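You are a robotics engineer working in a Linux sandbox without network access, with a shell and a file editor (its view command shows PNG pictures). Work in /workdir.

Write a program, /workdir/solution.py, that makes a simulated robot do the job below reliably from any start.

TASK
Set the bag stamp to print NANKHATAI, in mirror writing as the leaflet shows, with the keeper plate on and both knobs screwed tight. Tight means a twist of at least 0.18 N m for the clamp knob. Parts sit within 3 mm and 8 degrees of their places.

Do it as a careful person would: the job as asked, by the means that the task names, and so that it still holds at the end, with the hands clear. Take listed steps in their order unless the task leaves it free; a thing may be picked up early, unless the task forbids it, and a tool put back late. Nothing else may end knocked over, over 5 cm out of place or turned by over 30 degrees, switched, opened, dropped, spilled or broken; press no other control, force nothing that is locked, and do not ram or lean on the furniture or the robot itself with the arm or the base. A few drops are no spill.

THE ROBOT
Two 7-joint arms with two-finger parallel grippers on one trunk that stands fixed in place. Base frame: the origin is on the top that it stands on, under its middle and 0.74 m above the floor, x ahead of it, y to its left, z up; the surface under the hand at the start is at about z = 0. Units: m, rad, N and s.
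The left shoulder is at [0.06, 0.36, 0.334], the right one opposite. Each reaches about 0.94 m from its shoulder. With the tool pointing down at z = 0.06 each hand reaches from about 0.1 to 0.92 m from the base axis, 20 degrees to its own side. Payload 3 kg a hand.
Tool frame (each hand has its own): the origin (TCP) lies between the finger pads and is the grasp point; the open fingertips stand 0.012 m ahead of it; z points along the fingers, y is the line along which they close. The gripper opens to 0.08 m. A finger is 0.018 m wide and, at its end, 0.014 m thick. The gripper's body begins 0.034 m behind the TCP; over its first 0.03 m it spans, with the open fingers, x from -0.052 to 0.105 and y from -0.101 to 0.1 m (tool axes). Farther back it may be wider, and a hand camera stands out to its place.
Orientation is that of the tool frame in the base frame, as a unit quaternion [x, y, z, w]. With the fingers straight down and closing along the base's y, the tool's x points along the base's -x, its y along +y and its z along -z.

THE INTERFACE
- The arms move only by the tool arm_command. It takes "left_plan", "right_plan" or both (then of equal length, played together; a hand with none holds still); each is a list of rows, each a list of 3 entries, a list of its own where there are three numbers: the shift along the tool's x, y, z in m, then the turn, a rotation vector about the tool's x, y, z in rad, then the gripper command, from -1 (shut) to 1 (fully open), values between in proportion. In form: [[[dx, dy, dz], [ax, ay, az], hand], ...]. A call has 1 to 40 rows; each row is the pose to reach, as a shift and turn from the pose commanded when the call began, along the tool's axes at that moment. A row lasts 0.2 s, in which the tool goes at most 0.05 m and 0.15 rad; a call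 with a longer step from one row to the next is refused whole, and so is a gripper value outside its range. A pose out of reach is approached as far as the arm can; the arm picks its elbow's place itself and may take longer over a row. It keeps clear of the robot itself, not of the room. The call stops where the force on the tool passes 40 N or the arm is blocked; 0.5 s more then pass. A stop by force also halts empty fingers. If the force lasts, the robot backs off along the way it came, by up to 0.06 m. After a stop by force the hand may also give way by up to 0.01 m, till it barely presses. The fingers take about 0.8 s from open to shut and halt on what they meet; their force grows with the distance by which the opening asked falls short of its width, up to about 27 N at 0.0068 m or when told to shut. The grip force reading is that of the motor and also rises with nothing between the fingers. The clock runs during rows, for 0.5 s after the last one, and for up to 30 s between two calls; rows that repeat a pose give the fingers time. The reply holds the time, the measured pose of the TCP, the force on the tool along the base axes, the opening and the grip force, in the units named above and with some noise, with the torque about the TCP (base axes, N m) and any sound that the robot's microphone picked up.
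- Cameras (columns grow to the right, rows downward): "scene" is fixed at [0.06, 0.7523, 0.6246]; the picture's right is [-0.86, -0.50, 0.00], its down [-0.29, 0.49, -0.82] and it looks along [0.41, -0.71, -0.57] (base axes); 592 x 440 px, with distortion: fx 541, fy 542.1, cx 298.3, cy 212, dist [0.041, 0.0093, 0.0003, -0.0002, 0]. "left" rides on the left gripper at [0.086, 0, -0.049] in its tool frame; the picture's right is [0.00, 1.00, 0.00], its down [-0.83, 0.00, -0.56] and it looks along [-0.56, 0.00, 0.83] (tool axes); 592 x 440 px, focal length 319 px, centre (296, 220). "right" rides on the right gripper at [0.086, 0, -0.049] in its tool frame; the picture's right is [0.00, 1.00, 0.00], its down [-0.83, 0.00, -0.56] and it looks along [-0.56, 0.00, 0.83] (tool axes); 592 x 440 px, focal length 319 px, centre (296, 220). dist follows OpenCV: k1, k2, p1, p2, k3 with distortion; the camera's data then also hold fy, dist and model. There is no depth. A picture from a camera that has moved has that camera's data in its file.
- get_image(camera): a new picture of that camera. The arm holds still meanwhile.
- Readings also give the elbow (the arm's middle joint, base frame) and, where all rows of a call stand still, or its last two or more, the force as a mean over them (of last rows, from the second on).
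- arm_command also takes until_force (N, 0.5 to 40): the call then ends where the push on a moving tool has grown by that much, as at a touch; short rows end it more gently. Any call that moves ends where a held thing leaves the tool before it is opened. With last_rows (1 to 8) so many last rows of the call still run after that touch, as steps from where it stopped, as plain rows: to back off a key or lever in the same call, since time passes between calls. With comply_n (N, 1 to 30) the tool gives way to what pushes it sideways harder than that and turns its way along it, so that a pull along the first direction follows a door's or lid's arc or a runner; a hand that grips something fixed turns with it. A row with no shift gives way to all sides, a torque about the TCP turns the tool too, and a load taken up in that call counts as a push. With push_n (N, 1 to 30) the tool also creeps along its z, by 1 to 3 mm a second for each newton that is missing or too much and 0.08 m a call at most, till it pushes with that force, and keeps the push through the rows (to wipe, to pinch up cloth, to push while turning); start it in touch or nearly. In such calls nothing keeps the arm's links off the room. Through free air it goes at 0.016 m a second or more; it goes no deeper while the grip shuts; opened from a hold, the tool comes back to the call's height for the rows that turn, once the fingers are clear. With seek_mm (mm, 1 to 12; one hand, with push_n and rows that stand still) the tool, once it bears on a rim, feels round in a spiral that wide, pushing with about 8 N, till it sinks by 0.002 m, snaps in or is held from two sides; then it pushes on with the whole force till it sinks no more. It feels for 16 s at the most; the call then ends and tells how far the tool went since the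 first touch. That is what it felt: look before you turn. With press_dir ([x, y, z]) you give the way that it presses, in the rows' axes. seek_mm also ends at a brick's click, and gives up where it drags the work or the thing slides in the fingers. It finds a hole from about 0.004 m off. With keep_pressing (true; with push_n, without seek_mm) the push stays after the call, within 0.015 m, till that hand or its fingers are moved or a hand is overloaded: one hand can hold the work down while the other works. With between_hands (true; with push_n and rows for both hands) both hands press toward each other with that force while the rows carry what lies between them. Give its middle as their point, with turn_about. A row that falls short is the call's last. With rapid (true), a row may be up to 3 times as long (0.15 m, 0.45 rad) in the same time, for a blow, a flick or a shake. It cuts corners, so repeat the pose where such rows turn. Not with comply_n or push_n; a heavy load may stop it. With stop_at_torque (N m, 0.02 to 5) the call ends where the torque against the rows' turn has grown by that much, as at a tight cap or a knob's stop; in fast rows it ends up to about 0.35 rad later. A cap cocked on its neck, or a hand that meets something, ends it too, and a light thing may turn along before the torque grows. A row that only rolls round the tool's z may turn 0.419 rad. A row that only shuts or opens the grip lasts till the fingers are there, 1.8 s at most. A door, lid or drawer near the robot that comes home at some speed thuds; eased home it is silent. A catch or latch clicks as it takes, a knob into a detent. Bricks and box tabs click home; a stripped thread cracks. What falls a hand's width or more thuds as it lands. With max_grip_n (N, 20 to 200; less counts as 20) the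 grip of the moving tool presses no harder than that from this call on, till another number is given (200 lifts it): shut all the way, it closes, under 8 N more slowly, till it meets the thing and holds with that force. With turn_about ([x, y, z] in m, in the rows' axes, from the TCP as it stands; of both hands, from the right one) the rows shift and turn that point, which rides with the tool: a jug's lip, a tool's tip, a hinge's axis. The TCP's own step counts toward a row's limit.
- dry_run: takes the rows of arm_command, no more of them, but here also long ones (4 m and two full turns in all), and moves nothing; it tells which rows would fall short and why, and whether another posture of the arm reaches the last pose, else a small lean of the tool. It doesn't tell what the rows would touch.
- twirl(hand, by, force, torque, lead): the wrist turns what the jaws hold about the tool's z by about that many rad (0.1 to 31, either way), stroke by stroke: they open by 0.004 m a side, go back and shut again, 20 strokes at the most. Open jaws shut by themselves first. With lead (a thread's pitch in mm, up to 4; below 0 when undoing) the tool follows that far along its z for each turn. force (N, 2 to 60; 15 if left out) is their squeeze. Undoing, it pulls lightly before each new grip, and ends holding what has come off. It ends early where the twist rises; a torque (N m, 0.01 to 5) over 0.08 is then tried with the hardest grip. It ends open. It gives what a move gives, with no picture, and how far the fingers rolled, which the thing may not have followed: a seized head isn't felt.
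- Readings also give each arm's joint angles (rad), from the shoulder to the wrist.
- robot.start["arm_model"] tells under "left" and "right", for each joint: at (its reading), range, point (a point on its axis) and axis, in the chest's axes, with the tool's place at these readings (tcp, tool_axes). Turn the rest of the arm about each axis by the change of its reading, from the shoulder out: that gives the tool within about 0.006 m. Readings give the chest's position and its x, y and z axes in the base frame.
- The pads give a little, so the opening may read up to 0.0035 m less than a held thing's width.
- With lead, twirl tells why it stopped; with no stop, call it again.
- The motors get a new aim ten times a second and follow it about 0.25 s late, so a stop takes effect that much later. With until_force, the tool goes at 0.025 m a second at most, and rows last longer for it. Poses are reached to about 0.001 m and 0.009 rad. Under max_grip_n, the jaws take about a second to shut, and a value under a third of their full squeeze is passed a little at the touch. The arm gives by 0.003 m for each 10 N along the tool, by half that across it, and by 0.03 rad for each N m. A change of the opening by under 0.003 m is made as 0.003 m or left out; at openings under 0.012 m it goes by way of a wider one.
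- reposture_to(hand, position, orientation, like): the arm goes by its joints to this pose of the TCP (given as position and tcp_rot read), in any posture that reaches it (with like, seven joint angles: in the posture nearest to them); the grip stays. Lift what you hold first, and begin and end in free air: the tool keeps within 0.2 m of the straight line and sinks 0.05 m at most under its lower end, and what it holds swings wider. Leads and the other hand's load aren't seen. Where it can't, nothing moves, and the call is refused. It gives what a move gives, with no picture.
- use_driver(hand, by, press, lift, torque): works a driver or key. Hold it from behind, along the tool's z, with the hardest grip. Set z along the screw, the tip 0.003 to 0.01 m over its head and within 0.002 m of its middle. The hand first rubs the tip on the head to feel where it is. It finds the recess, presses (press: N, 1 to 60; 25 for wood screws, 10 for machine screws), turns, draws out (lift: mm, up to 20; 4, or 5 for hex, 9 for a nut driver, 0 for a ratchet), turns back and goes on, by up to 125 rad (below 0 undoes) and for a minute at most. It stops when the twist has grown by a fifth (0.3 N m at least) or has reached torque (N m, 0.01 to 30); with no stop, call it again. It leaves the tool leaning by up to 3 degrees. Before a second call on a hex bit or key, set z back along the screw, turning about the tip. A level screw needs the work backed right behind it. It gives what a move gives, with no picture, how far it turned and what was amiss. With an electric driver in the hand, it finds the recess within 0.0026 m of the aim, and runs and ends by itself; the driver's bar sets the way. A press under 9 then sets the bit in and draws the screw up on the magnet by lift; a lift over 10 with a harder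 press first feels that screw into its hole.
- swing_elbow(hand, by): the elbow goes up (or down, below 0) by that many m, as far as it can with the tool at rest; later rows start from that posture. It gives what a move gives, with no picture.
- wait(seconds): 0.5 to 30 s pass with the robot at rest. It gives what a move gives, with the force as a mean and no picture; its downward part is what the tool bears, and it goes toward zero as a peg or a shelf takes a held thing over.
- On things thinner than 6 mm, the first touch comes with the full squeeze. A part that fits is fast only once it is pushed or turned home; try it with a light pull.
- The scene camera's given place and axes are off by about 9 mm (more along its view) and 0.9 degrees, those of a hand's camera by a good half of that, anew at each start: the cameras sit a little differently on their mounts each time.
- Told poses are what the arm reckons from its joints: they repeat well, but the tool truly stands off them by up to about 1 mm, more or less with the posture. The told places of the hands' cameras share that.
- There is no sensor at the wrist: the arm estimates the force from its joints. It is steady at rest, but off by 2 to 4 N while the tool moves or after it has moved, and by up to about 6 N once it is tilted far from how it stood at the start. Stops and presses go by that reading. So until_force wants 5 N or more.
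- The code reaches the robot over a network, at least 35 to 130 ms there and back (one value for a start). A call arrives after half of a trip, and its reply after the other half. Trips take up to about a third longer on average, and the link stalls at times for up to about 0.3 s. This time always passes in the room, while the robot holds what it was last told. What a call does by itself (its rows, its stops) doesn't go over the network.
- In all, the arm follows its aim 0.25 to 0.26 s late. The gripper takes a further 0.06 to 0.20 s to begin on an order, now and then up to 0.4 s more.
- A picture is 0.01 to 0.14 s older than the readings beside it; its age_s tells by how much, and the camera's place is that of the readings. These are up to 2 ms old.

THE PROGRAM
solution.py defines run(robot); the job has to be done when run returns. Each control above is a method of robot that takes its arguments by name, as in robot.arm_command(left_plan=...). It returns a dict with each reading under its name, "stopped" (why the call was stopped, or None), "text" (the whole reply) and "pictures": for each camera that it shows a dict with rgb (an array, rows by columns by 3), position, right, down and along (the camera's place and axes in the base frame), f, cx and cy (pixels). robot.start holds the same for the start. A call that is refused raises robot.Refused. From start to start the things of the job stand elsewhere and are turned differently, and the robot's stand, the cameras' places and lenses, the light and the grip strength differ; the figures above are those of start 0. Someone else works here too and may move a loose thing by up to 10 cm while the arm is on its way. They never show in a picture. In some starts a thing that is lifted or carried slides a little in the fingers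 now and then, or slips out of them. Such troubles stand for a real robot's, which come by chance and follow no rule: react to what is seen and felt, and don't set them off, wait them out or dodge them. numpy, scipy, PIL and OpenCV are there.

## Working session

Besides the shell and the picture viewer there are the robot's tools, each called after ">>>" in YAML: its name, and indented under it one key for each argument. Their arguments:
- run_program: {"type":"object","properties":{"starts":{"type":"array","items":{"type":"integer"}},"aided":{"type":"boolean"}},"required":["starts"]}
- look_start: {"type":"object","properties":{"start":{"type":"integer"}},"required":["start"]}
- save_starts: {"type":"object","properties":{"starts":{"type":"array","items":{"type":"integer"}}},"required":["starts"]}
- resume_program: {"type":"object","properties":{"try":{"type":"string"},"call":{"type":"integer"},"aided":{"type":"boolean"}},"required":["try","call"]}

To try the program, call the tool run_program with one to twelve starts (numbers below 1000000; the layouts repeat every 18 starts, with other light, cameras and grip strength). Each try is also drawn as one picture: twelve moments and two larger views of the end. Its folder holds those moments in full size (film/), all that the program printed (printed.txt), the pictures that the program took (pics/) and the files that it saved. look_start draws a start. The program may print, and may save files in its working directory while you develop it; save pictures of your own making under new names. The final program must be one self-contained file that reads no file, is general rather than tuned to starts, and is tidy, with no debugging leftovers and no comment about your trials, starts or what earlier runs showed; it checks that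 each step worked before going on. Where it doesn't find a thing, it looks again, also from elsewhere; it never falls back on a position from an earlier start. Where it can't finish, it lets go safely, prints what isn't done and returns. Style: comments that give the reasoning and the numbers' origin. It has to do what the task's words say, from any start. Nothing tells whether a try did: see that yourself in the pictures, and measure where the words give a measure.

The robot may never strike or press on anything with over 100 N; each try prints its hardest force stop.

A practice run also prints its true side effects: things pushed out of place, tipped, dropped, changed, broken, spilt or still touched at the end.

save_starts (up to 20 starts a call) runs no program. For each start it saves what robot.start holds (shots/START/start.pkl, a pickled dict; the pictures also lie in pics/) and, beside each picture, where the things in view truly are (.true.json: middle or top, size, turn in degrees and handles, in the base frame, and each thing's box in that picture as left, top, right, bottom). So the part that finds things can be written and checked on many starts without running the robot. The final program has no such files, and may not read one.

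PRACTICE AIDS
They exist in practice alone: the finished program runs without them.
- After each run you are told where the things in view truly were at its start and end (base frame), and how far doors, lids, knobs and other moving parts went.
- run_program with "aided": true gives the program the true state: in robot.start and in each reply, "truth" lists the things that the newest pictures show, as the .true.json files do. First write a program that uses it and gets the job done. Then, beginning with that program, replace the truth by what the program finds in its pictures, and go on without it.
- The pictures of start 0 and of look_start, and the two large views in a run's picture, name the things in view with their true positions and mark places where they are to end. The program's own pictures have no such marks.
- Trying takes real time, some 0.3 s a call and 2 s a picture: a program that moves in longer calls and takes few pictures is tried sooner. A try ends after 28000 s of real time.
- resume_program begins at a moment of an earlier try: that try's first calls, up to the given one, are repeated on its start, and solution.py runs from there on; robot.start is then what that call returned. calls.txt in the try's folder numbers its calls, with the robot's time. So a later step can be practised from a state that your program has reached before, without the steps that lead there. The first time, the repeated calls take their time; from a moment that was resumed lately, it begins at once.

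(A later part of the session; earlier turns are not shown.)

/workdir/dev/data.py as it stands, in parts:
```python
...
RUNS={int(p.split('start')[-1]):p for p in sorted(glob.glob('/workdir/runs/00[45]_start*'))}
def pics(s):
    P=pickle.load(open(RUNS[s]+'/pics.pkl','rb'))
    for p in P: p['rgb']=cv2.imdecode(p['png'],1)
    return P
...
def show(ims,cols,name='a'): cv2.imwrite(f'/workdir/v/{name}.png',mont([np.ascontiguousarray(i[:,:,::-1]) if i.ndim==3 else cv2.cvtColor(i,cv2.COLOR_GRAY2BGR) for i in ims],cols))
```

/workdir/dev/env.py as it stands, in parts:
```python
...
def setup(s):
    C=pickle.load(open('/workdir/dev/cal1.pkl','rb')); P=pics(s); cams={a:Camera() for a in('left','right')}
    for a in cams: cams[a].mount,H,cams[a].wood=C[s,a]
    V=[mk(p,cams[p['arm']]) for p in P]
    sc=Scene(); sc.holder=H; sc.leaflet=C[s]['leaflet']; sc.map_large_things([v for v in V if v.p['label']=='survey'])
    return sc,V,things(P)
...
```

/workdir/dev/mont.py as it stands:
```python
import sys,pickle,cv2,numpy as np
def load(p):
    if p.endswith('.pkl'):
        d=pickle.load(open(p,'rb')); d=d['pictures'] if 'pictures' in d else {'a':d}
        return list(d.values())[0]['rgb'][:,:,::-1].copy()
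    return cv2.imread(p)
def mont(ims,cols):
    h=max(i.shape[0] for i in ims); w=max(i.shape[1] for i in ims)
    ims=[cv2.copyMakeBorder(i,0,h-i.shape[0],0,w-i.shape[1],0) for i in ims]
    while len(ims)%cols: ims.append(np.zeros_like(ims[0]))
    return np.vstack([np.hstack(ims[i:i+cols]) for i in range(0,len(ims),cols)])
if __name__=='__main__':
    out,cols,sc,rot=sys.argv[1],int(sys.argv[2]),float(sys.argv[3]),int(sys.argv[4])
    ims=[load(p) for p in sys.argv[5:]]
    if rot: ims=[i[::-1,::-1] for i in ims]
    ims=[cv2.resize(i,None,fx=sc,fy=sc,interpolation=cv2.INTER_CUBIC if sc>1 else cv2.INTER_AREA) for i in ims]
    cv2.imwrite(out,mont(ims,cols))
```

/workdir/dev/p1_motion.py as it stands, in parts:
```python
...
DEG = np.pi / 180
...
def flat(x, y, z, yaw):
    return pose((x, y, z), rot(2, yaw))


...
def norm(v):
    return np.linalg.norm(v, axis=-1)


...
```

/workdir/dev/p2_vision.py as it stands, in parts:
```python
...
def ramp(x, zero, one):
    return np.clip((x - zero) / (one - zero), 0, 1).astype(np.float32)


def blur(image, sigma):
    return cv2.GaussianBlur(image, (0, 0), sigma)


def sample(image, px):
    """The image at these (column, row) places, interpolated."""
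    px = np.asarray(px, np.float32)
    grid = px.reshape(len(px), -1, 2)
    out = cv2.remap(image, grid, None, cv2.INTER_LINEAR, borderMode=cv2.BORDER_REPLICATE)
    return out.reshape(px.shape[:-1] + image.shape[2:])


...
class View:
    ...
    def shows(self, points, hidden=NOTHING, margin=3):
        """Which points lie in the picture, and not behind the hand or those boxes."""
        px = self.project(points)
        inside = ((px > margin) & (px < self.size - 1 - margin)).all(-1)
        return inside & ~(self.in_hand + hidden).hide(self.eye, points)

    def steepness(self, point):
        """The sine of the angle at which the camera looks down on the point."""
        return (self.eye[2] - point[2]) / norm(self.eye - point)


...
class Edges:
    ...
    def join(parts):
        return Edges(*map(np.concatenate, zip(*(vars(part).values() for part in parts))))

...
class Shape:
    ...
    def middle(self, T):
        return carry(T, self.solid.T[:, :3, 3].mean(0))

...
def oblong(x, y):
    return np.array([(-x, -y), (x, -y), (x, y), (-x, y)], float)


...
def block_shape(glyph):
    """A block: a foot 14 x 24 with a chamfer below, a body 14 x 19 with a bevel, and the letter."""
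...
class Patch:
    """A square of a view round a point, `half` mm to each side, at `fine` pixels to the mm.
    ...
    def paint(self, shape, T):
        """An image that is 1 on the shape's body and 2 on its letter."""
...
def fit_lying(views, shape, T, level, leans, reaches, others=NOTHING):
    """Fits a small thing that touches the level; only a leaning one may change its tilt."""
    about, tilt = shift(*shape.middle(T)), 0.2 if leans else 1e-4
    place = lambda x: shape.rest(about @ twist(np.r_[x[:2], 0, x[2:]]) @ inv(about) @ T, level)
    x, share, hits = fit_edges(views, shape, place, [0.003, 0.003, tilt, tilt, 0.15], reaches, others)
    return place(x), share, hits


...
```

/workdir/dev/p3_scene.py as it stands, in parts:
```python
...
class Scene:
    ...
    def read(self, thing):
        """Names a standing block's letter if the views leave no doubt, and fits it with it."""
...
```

```bash
cd /workdir && cat dev/p3_scene.py; cat dev/env.py; cat dev/t14.py; cat dev/data.py
```

```text
# ----------------------------------------------------------------------------------------------
# What is known of the table
# ----------------------------------------------------------------------------------------------

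# The table stands in a corner; the arms keep inside the nearest that its two walls come.
WALLS = Boxes.mm((755, 900, -1500, 1500, 0, 1500), (-500, 900, -800, -680, 0, 1500))
STAND = Boxes.mm((-200, 110, -90, 90, 0, 400))              # clamped to the table between the arms
UNSEEN = Boxes.mm((120, 760, -680, 700, 0, 65), (430, 760, -450, 360, 0, 170),
                  (500, 760, -450, 360, 0, 275))            # all that may be there before looking


@dataclass(eq=False)
class Thing:
    """A loose part: its pose, the level that it touches, and the views that have shown it so."""
    shape: Shape
    T: np.ndarray
    level: float = 0.0
    leans: bool = False
    letter: str = ""
    views: list = field(default_factory=list)

    @property
    def solid(self):
        return self.shape.solid.at(self.T)

    @property
    def middle(self):
        return self.shape.middle(self.T)

    @property
    def is_block(self):
        return self.shape.cue == "cream"

    @property
    def upright(self):
        return self.T[2, 2] > np.cos(8 * DEG)

    @property
    def sure(self):
        """Height and tilt are known only from two directions, 20 degrees or more apart."""
        sights = np.array([view.eye - self.middle for view in self.views]).reshape(-1, 3)
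        sights /= norm(sights)[:, None]
        return (sights @ sights.T).min(initial=1) < np.cos(20 * DEG)


def pocket(k):
    """The k-th letter's place in the holder. A stamp is set from right to left."""
    return shift((len(WORD) // 2 - k) * PITCH * MM, 0, POCKET_FLOOR * MM)


class Scene:
    def __init__(self):
        self.holder = self.leaflet = self.mat = self.board = None
        self.rests = self.cloth = NOTHING
        self.plate = None       # while it lies about
        self.loose = []         # blocks and knobs that lie about
        self.fitted = []        # what has been put on the holder, in the holder's frame

    @property
    def blocks(self):
        return [thing for thing in self.loose if thing.is_block]

    @property
    def knobs(self):
        return [thing for thing in self.loose if not thing.is_block]

    def supports(self):
        """The flat things that something may lie on or lean against."""
        known = ((MAT, self.mat), (BOARD, self.board), (HOLDER, self.holder))
        boxes = sum((shape.solid.at(T) for shape, T in known if T is not None), self.rests)
        return boxes + (self.plate.solid if self.plate else NOTHING)

    def fitted_solid(self):
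        return sum((thing.solid.at(self.holder) for thing in self.fitted), NOTHING)

    def screens(self):
        """The things with red on them that are no part of the job."""
        return self.cloth + (NOTHING if self.leaflet is None else LEAFLET.solid.at(self.leaflet))

    def things(self, but=None):
        return sum((thing.solid for thing in self.loose if thing is not but), self.fitted_solid())

    def obstacles(self, but=None):
        fixtures = TABLE + WALLS + STAND + (UNSEEN if self.leaflet is None else self.screens())
        return fixtures + self.supports() + self.things(but)

    def levels(self, point):
        """The heights of the table and of the supports within a block's length of the point."""
        boxes = self.supports()
        near = norm(np.maximum(np.abs(boxes.local(point)) - boxes.half, 0)[:, :2]) < 0.025
        wide = boxes.half[:, :2].min(1) > 0.004
        return sorted({0.0, *np.round(boxes.T[:, 2, 3] + boxes.half[:, 2], 3)[near & wide]})

    def is_possible(self, shape, T, level, leans):
        """A thing can't cut into a support, float beside one, or lean on nothing."""
        supports = self.supports()
        gap = shape.solid.at(T).gaps(Boxes(supports.T, supports.half - [0, 0, 0.002])).min()
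        under = np.r_[shape.middle(T)[:2], level - 0.002]
        borne = level == 0 or supports.distance(under) < 0.004
        higher = shape.solid.at(shift(z=0.002) @ T).gaps(supports + self.things()).min()
        return gap > -0.003 and borne and (not leans or higher < 0.005)

    def map_large_things(self, views):
        """Places the boards, the plate, the leaflet and the cloth, as far as the views show them."""
        def find(shape, cue, *size):
            T = find_oblong(views, shape, cue, *size)
            return None if T is None else fit_level(views, shape, T, [8, 4, 2])[0]

        self.mat, self.board = find(MAT, "grey", 110, 110, 8), find(BOARD, "green", 140, 85, 8)
        self.leaflet = fit_level(views, LEAFLET, self.leaflet, [14, 8, 4, 2])[0]
        T = find(PLATE, "brass", 133, 21, 24)
        if T is not None:
            self.plate, self.rests = Thing(PLATE, T, T[2, 3]), RESTS.at(T)
        red = table_map(views, "red", 0.03) > 0
        red &= LEAFLET.solid.at(self.leaflet).distance(raised(GRID.reshape(-1, 2), 0.03)).reshape(red.shape) > 0.03
        cloth = ndimage.binary_closing(blur(red.astype(np.float32), 0.02 / CELL) > 0.15)
        cloth &= ndimage.binary_dilation(red, iterations=2)
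        # Strips across the patch where red is dense cover the cloth; it is soft, so half its height.
        for row in range(0, len(cloth), 6):
            xy = GRID[row:row + 6][cloth[row:row + 6]] / MM
            if len(xy):
                self.cloth += Boxes.mm((*np.c_[xy.min(0) - 2, xy.max(0) + 2].ravel(), 0, 35))

    # Blocks and knobs

    def blobs(self, view, is_block):
        """Pixels that may belong to a block, by its red, or to a knob, by a dark disc of its size."""
        if is_block:
            _, _, stats, px = cv2.connectedComponentsWithStats((view.maps["red"] > 0.5).astype(np.uint8))
            px, size, least, most = px[1:], np.sqrt(stats[1:, cv2.CC_STAT_AREA]), 0.0012, 0.03
        else:
            dark = (blur(view.maps["dark"], 1.5) > 0.5).astype(np.uint8)
            radius = cv2.distanceTransform(cv2.morphologyEx(dark, cv2.MORPH_CLOSE, np.ones((5, 5))), cv2.DIST_L2, 5)
            peaks = (radius == ndimage.maximum_filter(radius, 21)) & (radius > 5)
            px, size, least, most = np.argwhere(peaks)[:, ::-1].astype(float), radius[peaks], 0.0085, 0.018
        points = view.on_plane(px, 0.02)
        size = size * view.depth(points) / view.f
        screens = self.screens()
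        screens = Boxes(screens.T, screens.half + 0.008)
        if not is_block and self.mat is not None:
            screens += MAT.solid.at(shift(z=0.016) @ self.mat)
        keep = (view.shows(points, screens, margin=8) & (size > least) & (size < most)
                & (norm(points - view.eye) < 0.45) & (view.eye[2] - 0.02 > 0.5 * norm(points - view.eye)))
        return list(zip(px[keep], points[keep]))

    def explains(self, view, px):
        """Whether a known thing covers this pixel."""
        known = self.things()
        return Boxes(known.T, known.half + 0.002).hide(view.eye, view.on_plane(px[None], 0))[0]

    def weigh(self, patches, shape, T):
        """How far the patches bear the shape out: in all (mm^2), and as a share of the most."""
        total, most, _ = sum(patch.evidence(shape, T) for patch in patches)
        return total / 4, total / most

    def identify(self, view, px, is_block, views):
        """The thing at a blob, in the pose that suits the views best; None if there is none."""
        point, shape = view.on_plane(px, 0.02), BLANK if is_block else KNOB
        others = self.things() + self.screens()
        near = [v for v in views if v is not view and v.shows(point[None], others, 20)[0]
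                and v.steepness(point) > 0.5]
        views = [view] + sorted(near, key=lambda v: norm(v.eye - point))[:3]
        levels = self.levels(point)
        guesses = guess_poses(view, px, ANY_LETTER if is_block else KNOB, levels[0])
        found = []
        for (_, start, leans), level in itertools.product(guesses[:5], levels):
            mark = carry(start, shape.mark)
            start = shift(*view.on_plane(view.project(mark), mark[2] + level - levels[0]) - mark) @ start
            T = fit_lying([view], shape, start, level, leans, [3, 2], others)[0]
            T, share, hits = fit_lying(views, shape, T, level, leans, [3, 2], others)
            thing = Thing(shape, T, level, leans, views=views)
            patches = [Patch(v, thing.middle, shape.cue, 26, 2) for v in views]
            if is_block:
                letter, thing.T, _ = read_letter(patches, T)
            total, part = self.weigh(patches, BLOCKS[letter] if is_block else KNOB, thing.T)
            # An edge point found counts as much as 8 mm^2 of colour, one missed against it; the
            # rarer and the impossible poses have to be better by a margin.
            score = (total + 8 * hits * (2 - 1 / max(share, 0.1))) / len(views)
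            score -= 60 * leans + 250 * (not self.is_possible(shape, T, level, leans))
            found.append((score, part, share, thing))
        score, part, share, thing = max(found, key=lambda entry: entry[0])
        thing.dbg = [(round(f[0]), round(f[1], 2), round(f[2], 2), round(np.arccos(f[3].T[2, 2].clip(-1, 1)) / DEG), f[3].level) for f in sorted(found, key=lambda e: -e[0])[:3]]
        self.last = thing
        if part < 0.25 or share < 0.4:
            return None
        self.read(thing)
        return thing

    def read(self, thing):
        """Names a standing block's letter if the views leave no doubt, and fits it with it."""
        views = [view for view in thing.views if view.steepness(thing.middle) > 0.6][-4:]
        if not (thing.is_block and thing.upright and views) or thing.letter:
            return
        letter, T, margin = read_letter([Patch(v, thing.middle, "cream", 26, 2) for v in views], thing.T)
        T = fit_lying(views, BLOCKS[letter], T, thing.level, thing.leans, [2, 2], self.things(thing))[0]
        again, T, margin = read_letter([Patch(v, thing.middle, "cream", 26, 3) for v in views], T)
        thing.margin = margin
        if again == letter and margin > 0.08:
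            thing.letter, thing.shape, thing.T = letter, BLOCKS[letter], T

    def discover(self, views):
        """Adds the blocks and knobs that the views show and that are not known yet."""
        for is_block in (True, False):
            blobs = [(norm(point - view.eye) / view.steepness(point) ** 2, view, px)
                     for view in views for px, point in self.blobs(view, is_block)]
            for _, view, px in sorted(blobs, key=lambda blob: blob[0]):
                if not self.explains(view, px):
                    thing = self.identify(view, px, is_block, views)
                    if thing and self.things().distance(thing.middle) > 0.002:
                        self.loose.append(thing)
                    else: print('   rej', is_block, view.on_plane(px, .02), self.last.dbg[0])
import sys,time; sys.path.insert(0,'/workdir/dev')
from data import *
for f in ('p1_motion','p2_vision'): exec(compile(open(f'/workdir/dev/{f}.py').read(),f,'exec'))
np.set_printoptions(precision=2,suppress=True,linewidth=170)
def mk(p,cam): v=View(p,cam,fingers(p['width'])); v.p=p; return v
def draw(v,shape,T,im=None,col=(0,255,255),sc=1):
    im=v.p['rgb'].copy() if im is None else im
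    idx,px,o,n=find_edges(v,shape.edges,T,2,Boxes(shape.solid.T,shape.solid.half-.001).at(T))
    for q in v.project(carry(T,shape.edges.points[idx])): cv2.circle(im,tuple(np.rint((q+.5)*sc-.5).astype(int)),0 if sc==1 else 1,col,-1)
    return im
exec(compile(open('/workdir/dev/p3_scene.py').read(),'p3','exec'))
def setup(s):
    C=pickle.load(open('/workdir/dev/cal1.pkl','rb')); P=pics(s); cams={a:Camera() for a in('left','right')}
    for a in cams: cams[a].mount,H,cams[a].wood=C[s,a]
    V=[mk(p,cams[p['arm']]) for p in P]
    sc=Scene(); sc.holder=H; sc.leaflet=C[s]['leaflet']; sc.map_large_things([v for v in V if v.p['label']=='survey'])
    return sc,V,things(P)
def compare(th,tr):
    c=carry(th.T,[0,0,.0155 if th.is_block else .006]); t=min(tr,key=lambda t:norm(c-t['centre']))
    tilt=np.arccos(th.T[2,2].clip(-1,1))/DEG; per=180 if th.letter in 'NHI' else 360
    dy=(yaw_of(th.T)/DEG-t['yaw']+per/2)%per-per/2 if th.is_block and t['tilt']<5 else 0
    e=(c-t['centre'])*1e3
    bad=norm(e)>3 or abs(tilt-t['tilt'])>6 and th.is_block or abs(dy)>4 or (th.is_block and t['tilt']<5 and th.letter.lower()!=t['name'][7])
    return bad,f"{'BAD' if bad else '   '} {t['name'][6:8]} {th.letter or '-'} tilt {t['tilt']}/{tilt:.0f} e {e.round(1)} dyaw {dy:.1f} m {getattr(th,'margin',0):.2f} n{len(th.views)} {int(th.sure)} {getattr(th,'dbg','')}".replace('np.float64','').replace('np.float32','')
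exec(open('/workdir/dev/env.py').read())
for s in [int(a) for a in sys.argv[1:]] or RUNS:
    sc,V,tr=setup(s); t0=time.process_time()
    sc.discover([v for v in V if v.p['label'] in('survey','board')])
    print('start',s,len(sc.blocks),len(sc.knobs),'cloth',len(sc.cloth.T),'cpu %.1f'%(time.process_time()-t0))
    for th in sc.loose:
        bad,txt=compare(th,tr)
        if bad or len(sys.argv)==2: print(txt)
import pickle, glob, cv2, numpy as np, sys
sys.path.insert(0,'/workdir/dev')
from mont import mont
RUNS={int(p.split('start')[-1]):p for p in sorted(glob.glob('/workdir/runs/00[45]_start*'))}
def pics(s):
    P=pickle.load(open(RUNS[s]+'/pics.pkl','rb'))
    for p in P: p['rgb']=cv2.imdecode(p['png'],1)
    return P
def things(P):
    tr={}
    for p in P:
        for t in p['truth']: tr[(t['name'],tuple(np.round(t['centre'],2)))]=t
    return list(tr.values())
def show(ims,cols,name='a'): cv2.imwrite(f'/workdir/v/{name}.png',mont([np.ascontiguousarray(i[:,:,::-1]) if i.ndim==3 else cv2.cvtColor(i,cv2.COLOR_GRAY2BGR) for i in ims],cols))
```

View /workdir/start0/pics/000_scene.png

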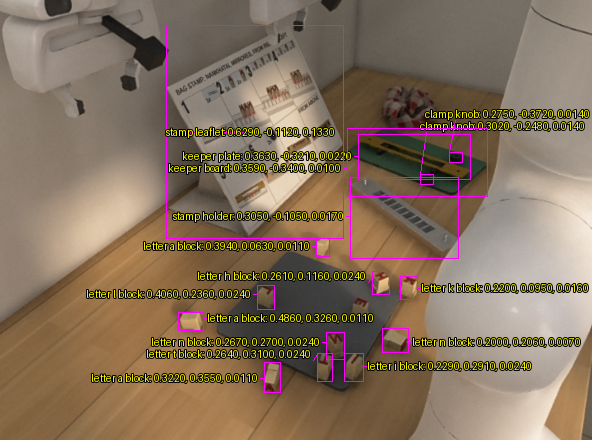

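```bash
cd /workdir && export OMP_NUM_THREADS=1 && cat dev/sh.py dev/e3.py dev/e4.py && python3 dev/t14.py 0
```

```text
import sys; sys.path.insert(0,'/workdir/dev')
from data import *
P=pickle.load(open(sys.argv[1]+'/pics.pkl','rb'))
idx=eval('list('+sys.argv[2]+')'); sc=float(sys.argv[4]) if len(sys.argv)>4 else 1
ims=[]
for i in idx:
    im=cv2.imdecode(P[i]['png'],1); im=cv2.resize(im,None,fx=sc,fy=sc,interpolation=cv2.INTER_AREA if sc<1 else cv2.INTER_CUBIC); cv2.putText(im,f"{i} {P[i]['label']}",(5,18),0,0.6,(0,255,0),2); ims.append(im)
show(ims,int(sys.argv[3]))
import pickle, time
MOUNT = pose((0.086, 0, -0.049), np.array([[0, 1, 0], [-0.8272, 0, -0.5619], [-0.5619, 0, 0.8272]]).T)
def look_pose(target, distance, yaw, tilt):
    R = spin(2, yaw) @ DOWN @ spin(1, 34.19 * DEG - tilt)
    return shift(*(np.array(target) - carry(R @ MOUNT, [0, 0, distance]))) @ R
class Sc:
    def __init__(s, st):
        s.t={}
        s.b=TABLE
        for t in st['truth']:
            if t['name']=='stamp leaflet':
                T=flat(t['centre'][0],t['centre'][1],0,(t['yaw']+90)*DEG)@shift(-0.0965)@spin(1,27*DEG)
                s.b=s.b+Boxes.mm((0,20,-210,210,0,297)).at(T)
        s.b=s.b+Boxes.mm((150,520,-600,600,0,42),(760,900,-1000,1000,0,1000))
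    def obstacles(s): return s.b
def run(robot):
    log=open('log.txt','w')
    def P(*a): print(*a,file=log,flush=True)
    st=robot.start; sc=Sc(st)
    L=Arm(robot,'left',sc); R=Arm(robot,'right',sc); L.other=R; R.other=L
    pics=[]
    def pic(a,label):
        o=robot.get_image(camera=a.name); p=dict(o['pictures'][a.name]); rgb=p.pop('rgb')
        p.update(label=label,arm=a.name,width=a.width,q=a.q,T=a.T,aim=a.aim,truth=o['truth'],png=cv2.imencode('.png',rgb)[1])
        pics.append(p)
    def view(a,label,target,dist,yaws,tilt):
        t0=time.process_time()
        best=[]
        for y in yaws:
            T=look_pose(target,dist,y,tilt)
            if a.hand_gap(T,0.08,sc.b)[0]<0.004: continue
            q,c=a.ranked([T],sc.b)
            if len(q): best.append((c[0],y))
        if not best: P('no view',label); return
        T=look_pose(target,dist,min(best)[1],tilt)
        try:
            a.go([T]); e0=(a.T-T)[:3,3]*1e3
            pic(a,label)
            P(a.name,label,'cost %.2f yaw %.2f'%min(best),'err',e0.round(2),'q',a.q.round(2),'cpu %.2f'%(time.process_time()-t0))
        except Trouble as e: P('trouble',label,e)
    def park(a):
        s=1 if a is L else -1
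        a.go([shift(0.36,0.56*s,0.42)@spin(2,0.5*s)@DOWN]); P('park',a.q.round(2))
    for a in (L,R): a.glide(shift(z=0.38-a.T[2,3])@a.aim,step=0.045)
    park(L)
    for y in (-0.42,-0.22,-0.02): view(R,'survey',(0.36,y,0),0.335,[0],10*DEG)
    tr={}
    for t in st['truth']+[t for p in pics for t in p['truth']]: tr[(t['name'],tuple(t['centre']))]=t
    get=lambda n:[t for t in tr.values() if n in t['name']]
    h=get('holder')[0]; hy=h['yaw']*DEG
    def calib(a):
        for k,(dy,tilt,d) in enumerate([(0,5,0.2),(90,30,0.19),(180,15,0.2),(270,10,0.17),(45,34,0.22),(225,20,0.2)]):
            view(a,'calib',h['centre'],d,[hy+dy*DEG],tilt*DEG)
    calib(R)
    allyaw=np.arange(-180,180,30)*DEG
    pl=get('keeper plate')[0]
    view(R,'plate',pl['centre'],0.2,[pl['yaw']*DEG+k*np.pi/2 for k in (1,3)],5*DEG)
    view(R,'plate',pl['centre'],0.15,[pl['yaw']*DEG+k*np.pi for k in (0,1)],34*DEG)
    for k in get('knob'): view(R,'knob',k['centre'],0.14,allyaw,20*DEG)
    park(R)
    for y in (0.18,0.42): view(L,'survey',(0.36,y,0),0.335,[0],10*DEG)
    for t in [t for p in pics for t in p['truth']]: tr[(t['name'],tuple(t['centre']))]=t
    b=get('letter board')[0]['centre']
    for dx,dy in ((0.07,0.08),(-0.06,0.08),(-0.06,-0.08),(0.07,-0.08)): view(L,'board',(b[0]+dx,b[1]+dy,0.01),0.22,allyaw,5*DEG)
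    for k in get('block'): view(L,'block',k['centre'],0.15,allyaw,(5 if k['tilt']<10 else 25)*DEG)
    calib(L)
    park(L)
    pickle.dump(pics,open('pics.pkl','wb'))
    print('done',len(pics))
import pickle, time
class Sc:
    def __init__(s, st):
        s.b=TABLE
        for t in st['truth']:
            if t['name']=='stamp leaflet':
                T=flat(t['centre'][0],t['centre'][1],0,(t['yaw']+90)*DEG)@shift(-0.0965)@spin(1,27*DEG)
                s.b=s.b+Boxes.mm((0,20,-210,210,0,297)).at(T)
        s.b=s.b+Boxes.mm((150,520,-600,600,0,42),(760,900,-1000,1000,0,1000))
    def obstacles(s): return s.b
def run(robot):
    log=open('log.txt','w')
    def P(*a): print(*a,file=log,flush=True)
    st=robot.start; sc=Sc(st)
    L=Arm(robot,'left',sc); R=Arm(robot,'right',sc); L.other=R; R.other=L
    pics=[]; tr={}
    def note(o):
        for t in o.get('truth',[]): tr[(t['name'],tuple(t['centre']))]=t
    note(st)
    def pic(a,label,who=''):
        o=robot.get_image(camera=a.name); p=dict(o['pictures'][a.name]); rgb=p.pop('rgb')
        p.update(label=label,arm=a.name,width=a.width,q=a.q,T=a.T,aim=a.aim,truth=o['truth'],png=cv2.imencode('.png',rgb)[1])
        pics.append(p); pickle.dump(pics,open('pics.pkl','wb'))
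        P('pic',label,[(t['name'],t['centre'],t['yaw'],t['tilt']) for t in o['truth'] if any(w in t['name'] for w in who.split(',') if w)])
    def S(a,m,r=None): P(m,r,'p',(a.T[:3,3]*1e3).round(1),'F',a.force.round(1),'w %.1f'%(a.width*1e3))
    def park(a):
        s=1 if a is L else -1
        a.go([shift(0.36,0.56*s,0.42)@spin(2,0.5*s)@DOWN])
    def best(a,Ts):
        c=[(a.ranked([shift(z=0.06)@T,T],sc.b)[1].min(initial=99),i) for i,T in enumerate(Ts)]
        P('costs',c); return Ts[min(c)[1]]
    for a in (L,R): a.glide(shift(z=0.38-a.T[2,3])@a.aim,step=0.045)
    park(R)
    get=lambda n:[t for t in tr.values() if n in t['name']]
    fr=lambda t,z:flat(t['centre'][0],t['centre'][1],z,t['yaw']*DEG)
    H=fr(get('holder')[0],0)
    for name,k in (('k block',3),('h block',4)):
        b=get(name)[0]; B=fr(b,b['foot_top_z'][0])
        Gs=[shift(z=0.0245)@spin(2,y)@DOWN for y in (0,np.pi)]
        G=inv(B)@best(L,[B@g for g in Gs])
        L.grip(0.03); L.go([shift(z=0.05)@B@G,B@G]); pic(L,'above',name)
        S(L,'down',L.move(B@G,step=0.015,rest=2)); pic(L,'around',name)
        L.grip(0.0,max_grip_n=20); S(L,'grip'); pic(L,'gripped',name)
        S(L,'up',L.move(shift(z=0.06)@B@G)); pic(L,'held',name)
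        T=H@shift(0.072-0.018*k,0,0.008)@G
        L.go([shift(z=0.06)@T,T]); S(L,'over',L.move(shift(z=0.014)@T,step=0.02,rest=3)); pic(L,'over',name+',holder')
        S(L,'in',L.move(shift(z=-0.003)@T,step=0.002,until_force=6)); P('target',T[:3,3]*1e3); pic(L,'in',name+',holder')
        P(robot.wait(seconds=0.5)['text'])
        o=robot.arm_command(left_plan=[[[0,0,0],[0,0,0],-1]]*2); L.read(o); S(L,'still')
        L.grip(0.028); S(L,'open'); S(L,'up',L.move(shift(z=0.06)@L.aim)); pic(L,'after',name+',holder')
    park(L)
    pl=get('keeper plate')[0]; B=fr(pl,0.02)
    G=inv(B)@best(R,[B@shift(z=0.0105)@spin(2,y)@DOWN for y in (0,np.pi)])
    R.grip(0.056); R.go([shift(z=0.05)@B@G,B@G]); pic(R,'above','plate')
    S(R,'down',R.move(B@G,step=0.015,rest=2)); R.grip(0.0); S(R,'grip'); pic(R,'gripped','plate')
    S(R,'up',R.move(shift(z=0.06)@B@G)); pic(R,'held','plate')
    Ts=[H@shift(z=0.018)@spin(2,y)@G for y in (0,np.pi)]; T=min(Ts,key=lambda T:apart(T,R.aim)[1])
    S(R,'over',R.move(shift(z=0.062)@T,shift(z=0.025)@T,rest=3)); pic(R,'over','plate,holder')
    S(R,'in',R.move(shift(z=-0.002)@T,step=0.002,until_force=6)); P('target',T[:3,3]*1e3); pic(R,'in','plate,holder')
    R.grip(0.056); S(R,'up',R.move(shift(z=0.06)@R.aim)); pic(R,'after','plate,holder')
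    for kn,sx in zip(get('knob'),(1,-1)):
        B=shift(*kn['centre'][:2],kn['foot_top_z'][0])
        T=best(R,[B@shift(z=0.0145)@spin(2,(pl['yaw']+y)*DEG)@DOWN for y in (90,270)]); G=inv(B)@T
        R.grip(0.038); R.go([shift(z=0.05)@T,T]); pic(R,'above','knob')
        S(R,'down',R.move(T,step=0.015,rest=2)); R.grip(0.0); S(R,'grip'); pic(R,'gripped','knob')
        S(R,'up',R.move(shift(z=0.06)@T)); pic(R,'held','knob')
        T=shift(*carry(H,[sx*0.115,0,0.022]))@G
        R.go([shift(z=0.05)@T,T]);S(R,'over',R.move(shift(z=0.016)@T,rest=3)); pic(R,'over','knob,holder')
        S(R,'in',R.move(T,step=0.002,until_force=6)); P('target',T[:3,3]*1e3); pic(R,'in','knob,holder')
        for i in range(3):
            o=robot.twirl(hand='right',by=20,torque=0.25,lead=1.0); R.read(o); R.aim=R.T; R.opening=R.width; P(o['text']); P(o['stopped']); pic(R,'twirl','knob,holder')
        S(R,'up',R.move(shift(z=0.06)@R.aim)); pic(R,'after','knob,holder')
    park(R)
   rej True [0.26 0.31 0.02] (131, np.float64(0.07), 0.62, 0, np.float64(0.008))
   rej True [0.23 0.29 0.02] (312, np.float64(0.18), 0.68, 0, np.float64(0.008))
   rej True [0.26 0.11 0.02] (227, np.float64(0.16), 0.58, 0, np.float64(0.008))
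   rej True [0.26 0.11 0.02] (-134, np.float64(0.02), 0.42, 118, np.float64(0.008))
   rej True [0.26 0.31 0.02] (191, np.float64(0.01), 0.74, 0, np.float64(0.008))
   rej True [0.22 0.3  0.02] (302, np.float64(0.18), 0.67, 0, np.float64(0.008))
   rej True [0.26 0.32 0.02] (160, np.float64(0.14), 0.59, 0, np.float64(0.008))
   rej True [0.26 0.12 0.02] (267, np.float64(0.1), 0.65, 0, np.float64(0.008))
   rej True [0.22 0.28 0.02] (187, np.float64(0.05), 0.64, 0, np.float64(0.008))
   rej True [0.24 0.11 0.02] (-72, np.float64(-0.02), 0.42, 98, np.float64(0.008))
   rej True [ 0.4  -0.59  0.02] (-56, np.float64(-0.1), 0.62, 90, 0.0)
   rej True [ 0.5  -0.53  0.02] (-433, np.float64(-0.18), 0.47, 127, 0.0)
   rej True [0.26 0.1  0.02] (290, np.float64(0.13), 0.67, 0, np.float64(0.008))
   rej True [ 0.5  -0.55  0.02] (17, np.float64(0.13), 0.0, 98, 0.0)
   rej True [ 0.52 -0.56  0.02] (44, np.float64(0.27), 0.0, 90, 0.0)
   rej True [ 0.46 -0.46  0.02] (-551, np.float64(-0.85), 0.16, 27, np.float64(0.008))
start 0 8 2 cloth 3 cpu 7.5
     e E tilt 0/0 e [-0.9  0.9 -0.5] dyaw 3.6 m 0.10 n4 1 [(445, (0.31), 0.62, 0, (0.008)), (-98, (0.06), 0.42, 22, (0.008)), (-246, (-0.07), 0.38, 22, (0.008))]
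BAD  n - tilt 0/0 e [-0.2  1.1 -0.5] dyaw -0.3 m 0.06 n4 1 [(474, (0.34), 0.64, 0, (0.008)), (180, (0.22), 0.53, 13, (0.008)), (-142, (-0.06), 0.48, 25, (0.008))]
     a - tilt 98/98 e [ 0.2 -0.4  0.1] dyaw 0.0 m 0.00 n4 1 [(702, (0.53), 0.74, 98, 0.0), (44, (0.52), 0.52, 109, 0.0), (-204, (0.25), 0.43, 111, 0.0)]
     l L tilt 0/0 e [ 0.7 -0.5 -0.5] dyaw 2.6 m 0.62 n4 1 [(488, (0.37), 0.67, 0, (0.008)), (33, (0.06), 0.56, 23, (0.008)), (-310, (-0.23), 0.43, 28, (0.008))]
     k K tilt 0/0 e [-1.1  0.1 -0.5] dyaw -1.2 m 0.28 n3 1 [(474, (0.33), 0.62, 0, 0.0), (104, (0.2), 0.47, 24, 0.0), (-114, (0.09), 0.54, 0, (0.008))]
     a - tilt 98/98 e [-1.4  0.4  0.1] dyaw 0.0 m 0.00 n4 1 [(873, (0.72), 0.75, 98, 0.0), (337, (0.72), 0.59, 111, 0.0), (148, (0.28), 0.43, 90, 0.0)]
     n - tilt 90/90 e [-1.   0.3  0. ] dyaw 0.0 m 0.00 n4 1 [(804, (0.61), 0.63, 90, 0.0), (329, (0.65), 0.56, 73, 0.0), (34, (0.59), 0.23, 98, 0.0)]
     a - tilt 98/98 e [-0.6 -0.5  0.1] dyaw 0.0 m 0.00 n2 1 [(871, (0.85), 0.71, 98, 0.0), (410, (0.55), 0.47, 90, 0.0), (378, (0.9), 0.59, 119, 0.0)]
    kn - tilt 0/0 e [-1.   0.6  0. ] dyaw 0.0 m 0.00 n3 1 [(662, (0.62), 0.75, 0, (0.008)), (473, (0.59), 0.64, 15, (0.008)), (234, (0.57), 0.41, 45, (0.008))]
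    kn - tilt 0/0 e [-0.5 -0.1  0. ] dyaw 0.0 m 0.00 n2 1 [(629, (0.71), 0.68, 0, (0.008)), (479, (0.65), 0.61, 18, (0.008)), (314, (0.61), 0.46, 45, (0.008))]
```

```bash
cd /workdir && export OMP_NUM_THREADS=1 && cat > dev/t15.py <<'EOF'
exec(open('/workdir/dev/env.py').read())
ims=[]
for s in [int(a) for a in sys.argv[1:]]:
    sc,V,tr=setup(s)
    v=[v for v in V if v.p['label']=='board'][1]
    ims+= [v.p['rgb'], np.uint8(np.dstack([np.maximum(v.maps['cream'],v.maps['red']),v.maps['cream'],v.maps['cream']])*255)]
show(ims,2)
EOF
python3 dev/t15.py 0 5 9
```

```text
(no output)
```

View /workdir/v/a.png

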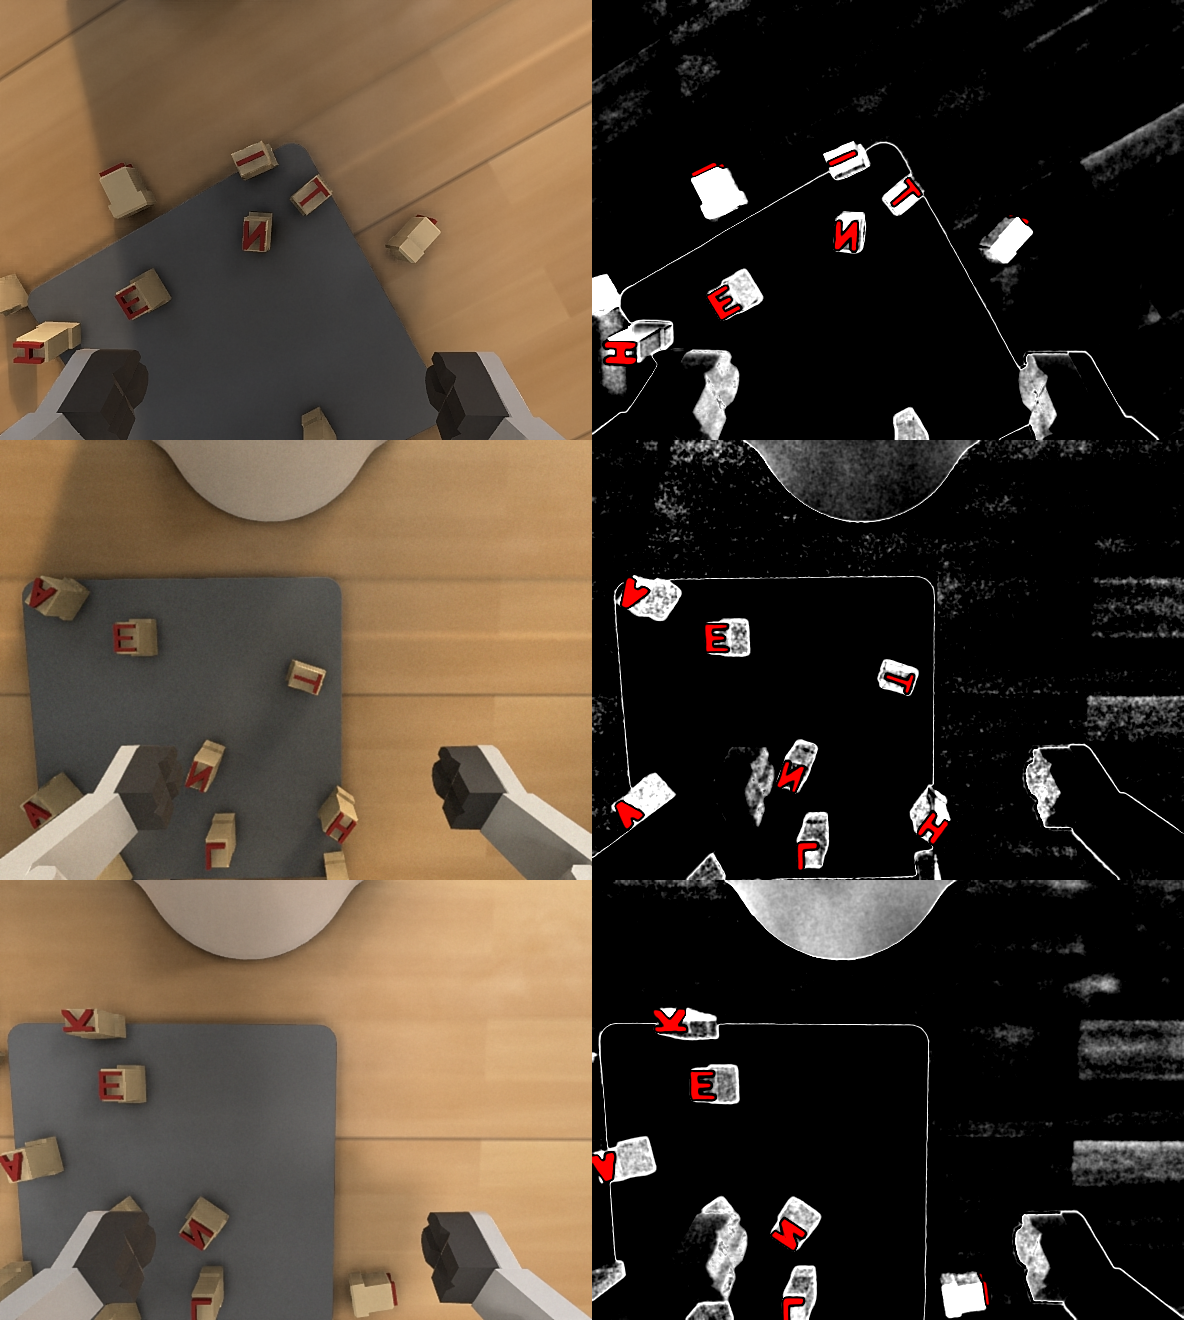

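```bash
cd /workdir && export OMP_NUM_THREADS=1 && free -g && python3 - <<'EOF'
import pickle
P=pickle.load(open('runs/006_start0/pics.pkl','rb'))
print([(i,p['label'],p['arm']) for i,p in enumerate(P)])
EOF
python3 dev/sh.py runs/006_start0 '[7,10,11,13,17,19,23,24]' 2 1
```

```text
               total        used        free      shared  buff/cache   available
Mem:               3           0           3           0           0           3
Swap:              0           0           0
[(0, 'above', 'left'), (1, 'around', 'left'), (2, 'gripped', 'left'), (3, 'held', 'left'), (4, 'over', 'left'), (5, 'in', 'left'), (6, 'after', 'left'), (7, 'above', 'left'), (8, 'around', 'left'), (9, 'gripped', 'left'), (10, 'held', 'left'), (11, 'over', 'left'), (12, 'in', 'left'), (13, 'after', 'left'), (14, 'above', 'right'), (15, 'gripped', 'right'), (16, 'held', 'right'), (17, 'over', 'right'), (18, 'in', 'right'), (19, 'after', 'right'), (20, 'above', 'right'), (21, 'gripped', 'right'), (22, 'held', 'right'), (23, 'over', 'right'), (24, 'in', 'right'), (25, 'twirl', 'right'), (26, 'twirl', 'right'), (27, 'twirl', 'right'), (28, 'after', 'right'), (29, 'above', 'right'), (30, 'gripped', 'right'), (31, 'held', 'right')]
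```

View /workdir/v/a.png

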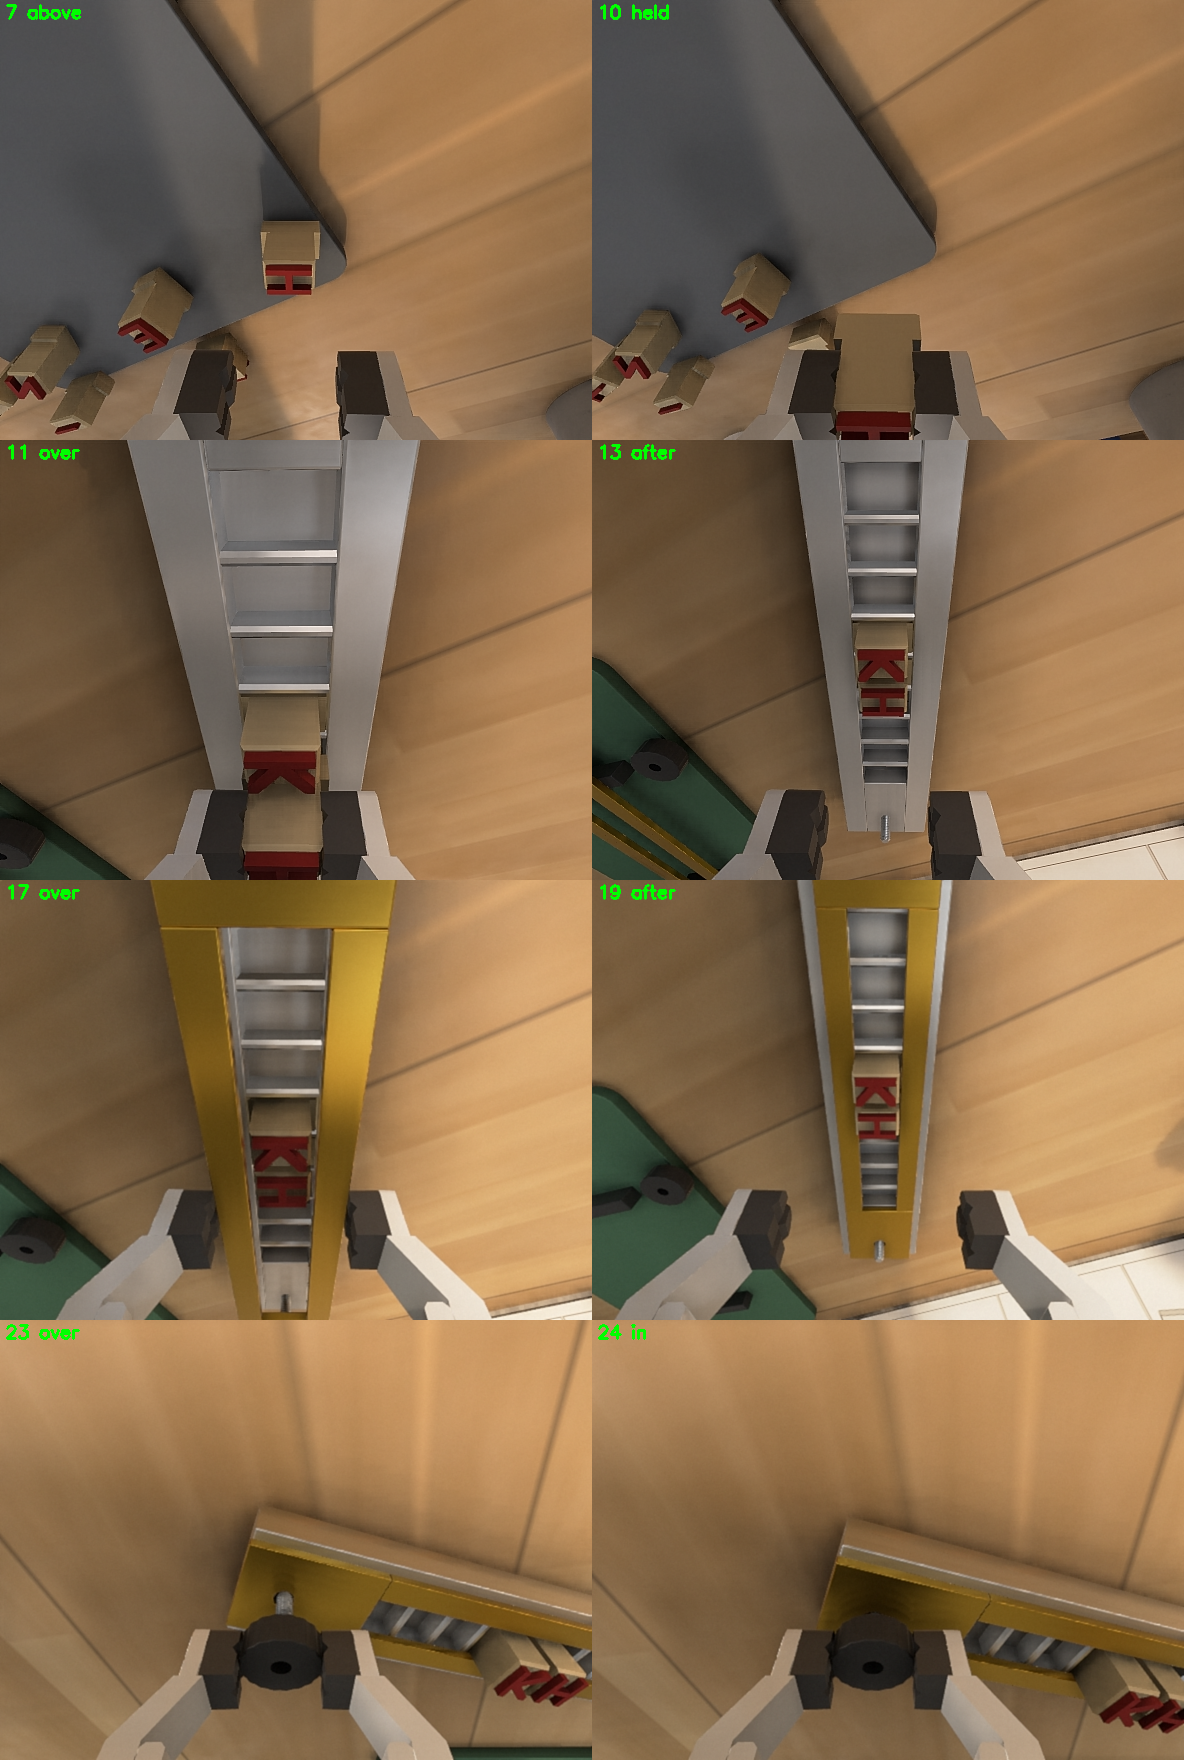

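```bash
cd /workdir && export OMP_NUM_THREADS=1 && cat > dev/t16.py <<'EOF'
exec(open('/workdir/dev/env.py').read())
# letter reading variants at true poses refined by the blank fit
def ncc(views,mid,T,kind):
    out=[]
    P=[Patch(v,mid,'cream',20,3) for v in views]
    obs=[]
    for p,v in zip(P,views):
        px=p.origin+np.stack(np.meshgrid(*[np.arange(p.size)]*2),-1)/p.scale
        c=sample(v.rgb,px); r,g,b=c.transpose(2,0,1)
        if kind==0: o=sample(v.maps['red'],px)
        elif kind==1: o=ramp(np.log(g/r)-v.camera.wood[0],0,-1.0)
        else: o=g
        m=(p.paint(block_shape([oblong(6.5,8.5)]),T)==2)&(p.seen>0)
        obs.append((o,m))
    for l,sh in BLOCKS.items():
        for k,t in enumerate([T] if l in SAME_UPSIDE_DOWN else [T,T@HALF_TURN]):
            cs=[np.corrcoef(blur((p.paint(sh,t)==2).astype(np.float32),0.9*p.scale)[m],o[m])[0,1] for p,(o,m) in zip(P,obs) if m.sum()>300]
            out.append((np.mean(np.nan_to_num(cs))*(-1 if kind==2 else 1),l+"'"*k))
    out.sort(reverse=True); return out
for s in [int(a) for a in sys.argv[1:]] or RUNS:
    sc,V,tr=setup(s)
    for t in tr:
        if 'block' in t['name'] and t['tilt']<5:
            T=flat(*t['centre'][:2],t['foot_top_z'][0],t['yaw']*DEG); mid=BLANK.middle(T)
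            vs=sorted([v for v in V if v.p['label'] in('board','survey') and v.shows(mid[None],margin=20)[0] and v.steepness(mid)>.6],key=lambda v:norm(v.eye-mid))[:3]
            T=fit_lying(vs,BLANK,T,T[2,3],False,[3,2])[0]
            print(s,t['name'][7],len(vs),' | '.join(' '.join(f'{l}{c:.2f}' for c,l in ncc(vs,mid,T,k)[:2]) for k in range(3)))
EOF
python3 dev/t16.py 0 5 9 12
```

```text
0 n 3 N0.83 H0.65 | N0.84 H0.65 | N0.75 H0.58
0 k 3 K0.87 N0.40 | K0.89 N0.40 | K0.88 E0.38
0 h 3 H0.67 N0.55 | H0.68 N0.55 | H0.50 N0.49
0 t 3 T0.73 I0.53 | T0.74 I0.53 | T0.76 I0.55
0 i 3 I0.68 T0.53 | I0.70 T0.54 | I0.71 T0.51
0 e 3 E0.74 L0.42 | E0.74 L0.42 | E0.73 L0.43
0 l 3 L0.85 E0.57 | L0.85 E0.56 | L0.86 E0.44
5 n 3 N0.58 H0.48 | N0.60 H0.49 | N0.51 H0.41
5 a 3 A0.75 T'0.50 | A0.76 T'0.51 | A0.78 T'0.55
5 n 3 N0.64 H0.45 | N0.66 H0.47 | N0.59 K'0.42
5 h 3 H0.67 N0.50 | H0.72 N0.54 | H0.70 N0.59
5 a 3 A0.53 K'0.39 | A0.53 K'0.39 | A0.46 K'0.29
5 t 3 T0.48 I0.40 | T0.52 I0.43 | T0.47 I0.41
5 a 3 A0.81 I0.40 | A0.83 I0.42 | A0.75 K0.42
5 i 3 I0.69 T'0.53 | I0.75 T'0.57 | I0.83 T0.62
5 e 3 L0.48 E0.48 | L0.51 E0.50 | L0.53 E0.49
5 l 3 L0.75 E0.44 | L0.76 E0.45 | L0.78 E0.37
9 n 3 N0.86 H0.67 | N0.86 H0.67 | N0.81 H0.64
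9 k 2 K0.82 A'0.32 | K0.83 A'0.34 | K0.84 L0.37
9 a 3 A0.90 I0.41 | A0.91 I0.42 | A0.91 T'0.44
9 t 3 T0.88 I0.68 | T0.90 I0.70 | T0.88 I0.66
9 a 3 A0.90 I0.42 | A0.93 T'0.42 | A0.91 T'0.49
9 i 3 I0.87 T'0.68 | I0.89 T'0.70 | I0.93 T'0.76
9 e 3 E0.80 L0.55 | E0.82 L0.58 | E0.81 L0.55
9 l 3 L0.88 E0.59 | L0.90 E0.60 | L0.87 E0.46
12 a 3 A0.78 K0.32 | A0.79 I0.33 | A0.73 T'0.41
12 a 3 A0.89 I0.39 | A0.90 I0.39 | A0.85 T'0.35
12 a 3 A0.83 I0.38 | A0.84 I0.38 | A0.78 T'0.37
12 i 3 I0.82 T0.61 | I0.84 T0.63 | I0.82 T0.64
12 e 3 E0.74 L0.47 | E0.75 L0.48 | E0.74 L0.47
12 l 3 L0.80 E0.51 | L0.81 E0.52 | L0.85 E0.45
```

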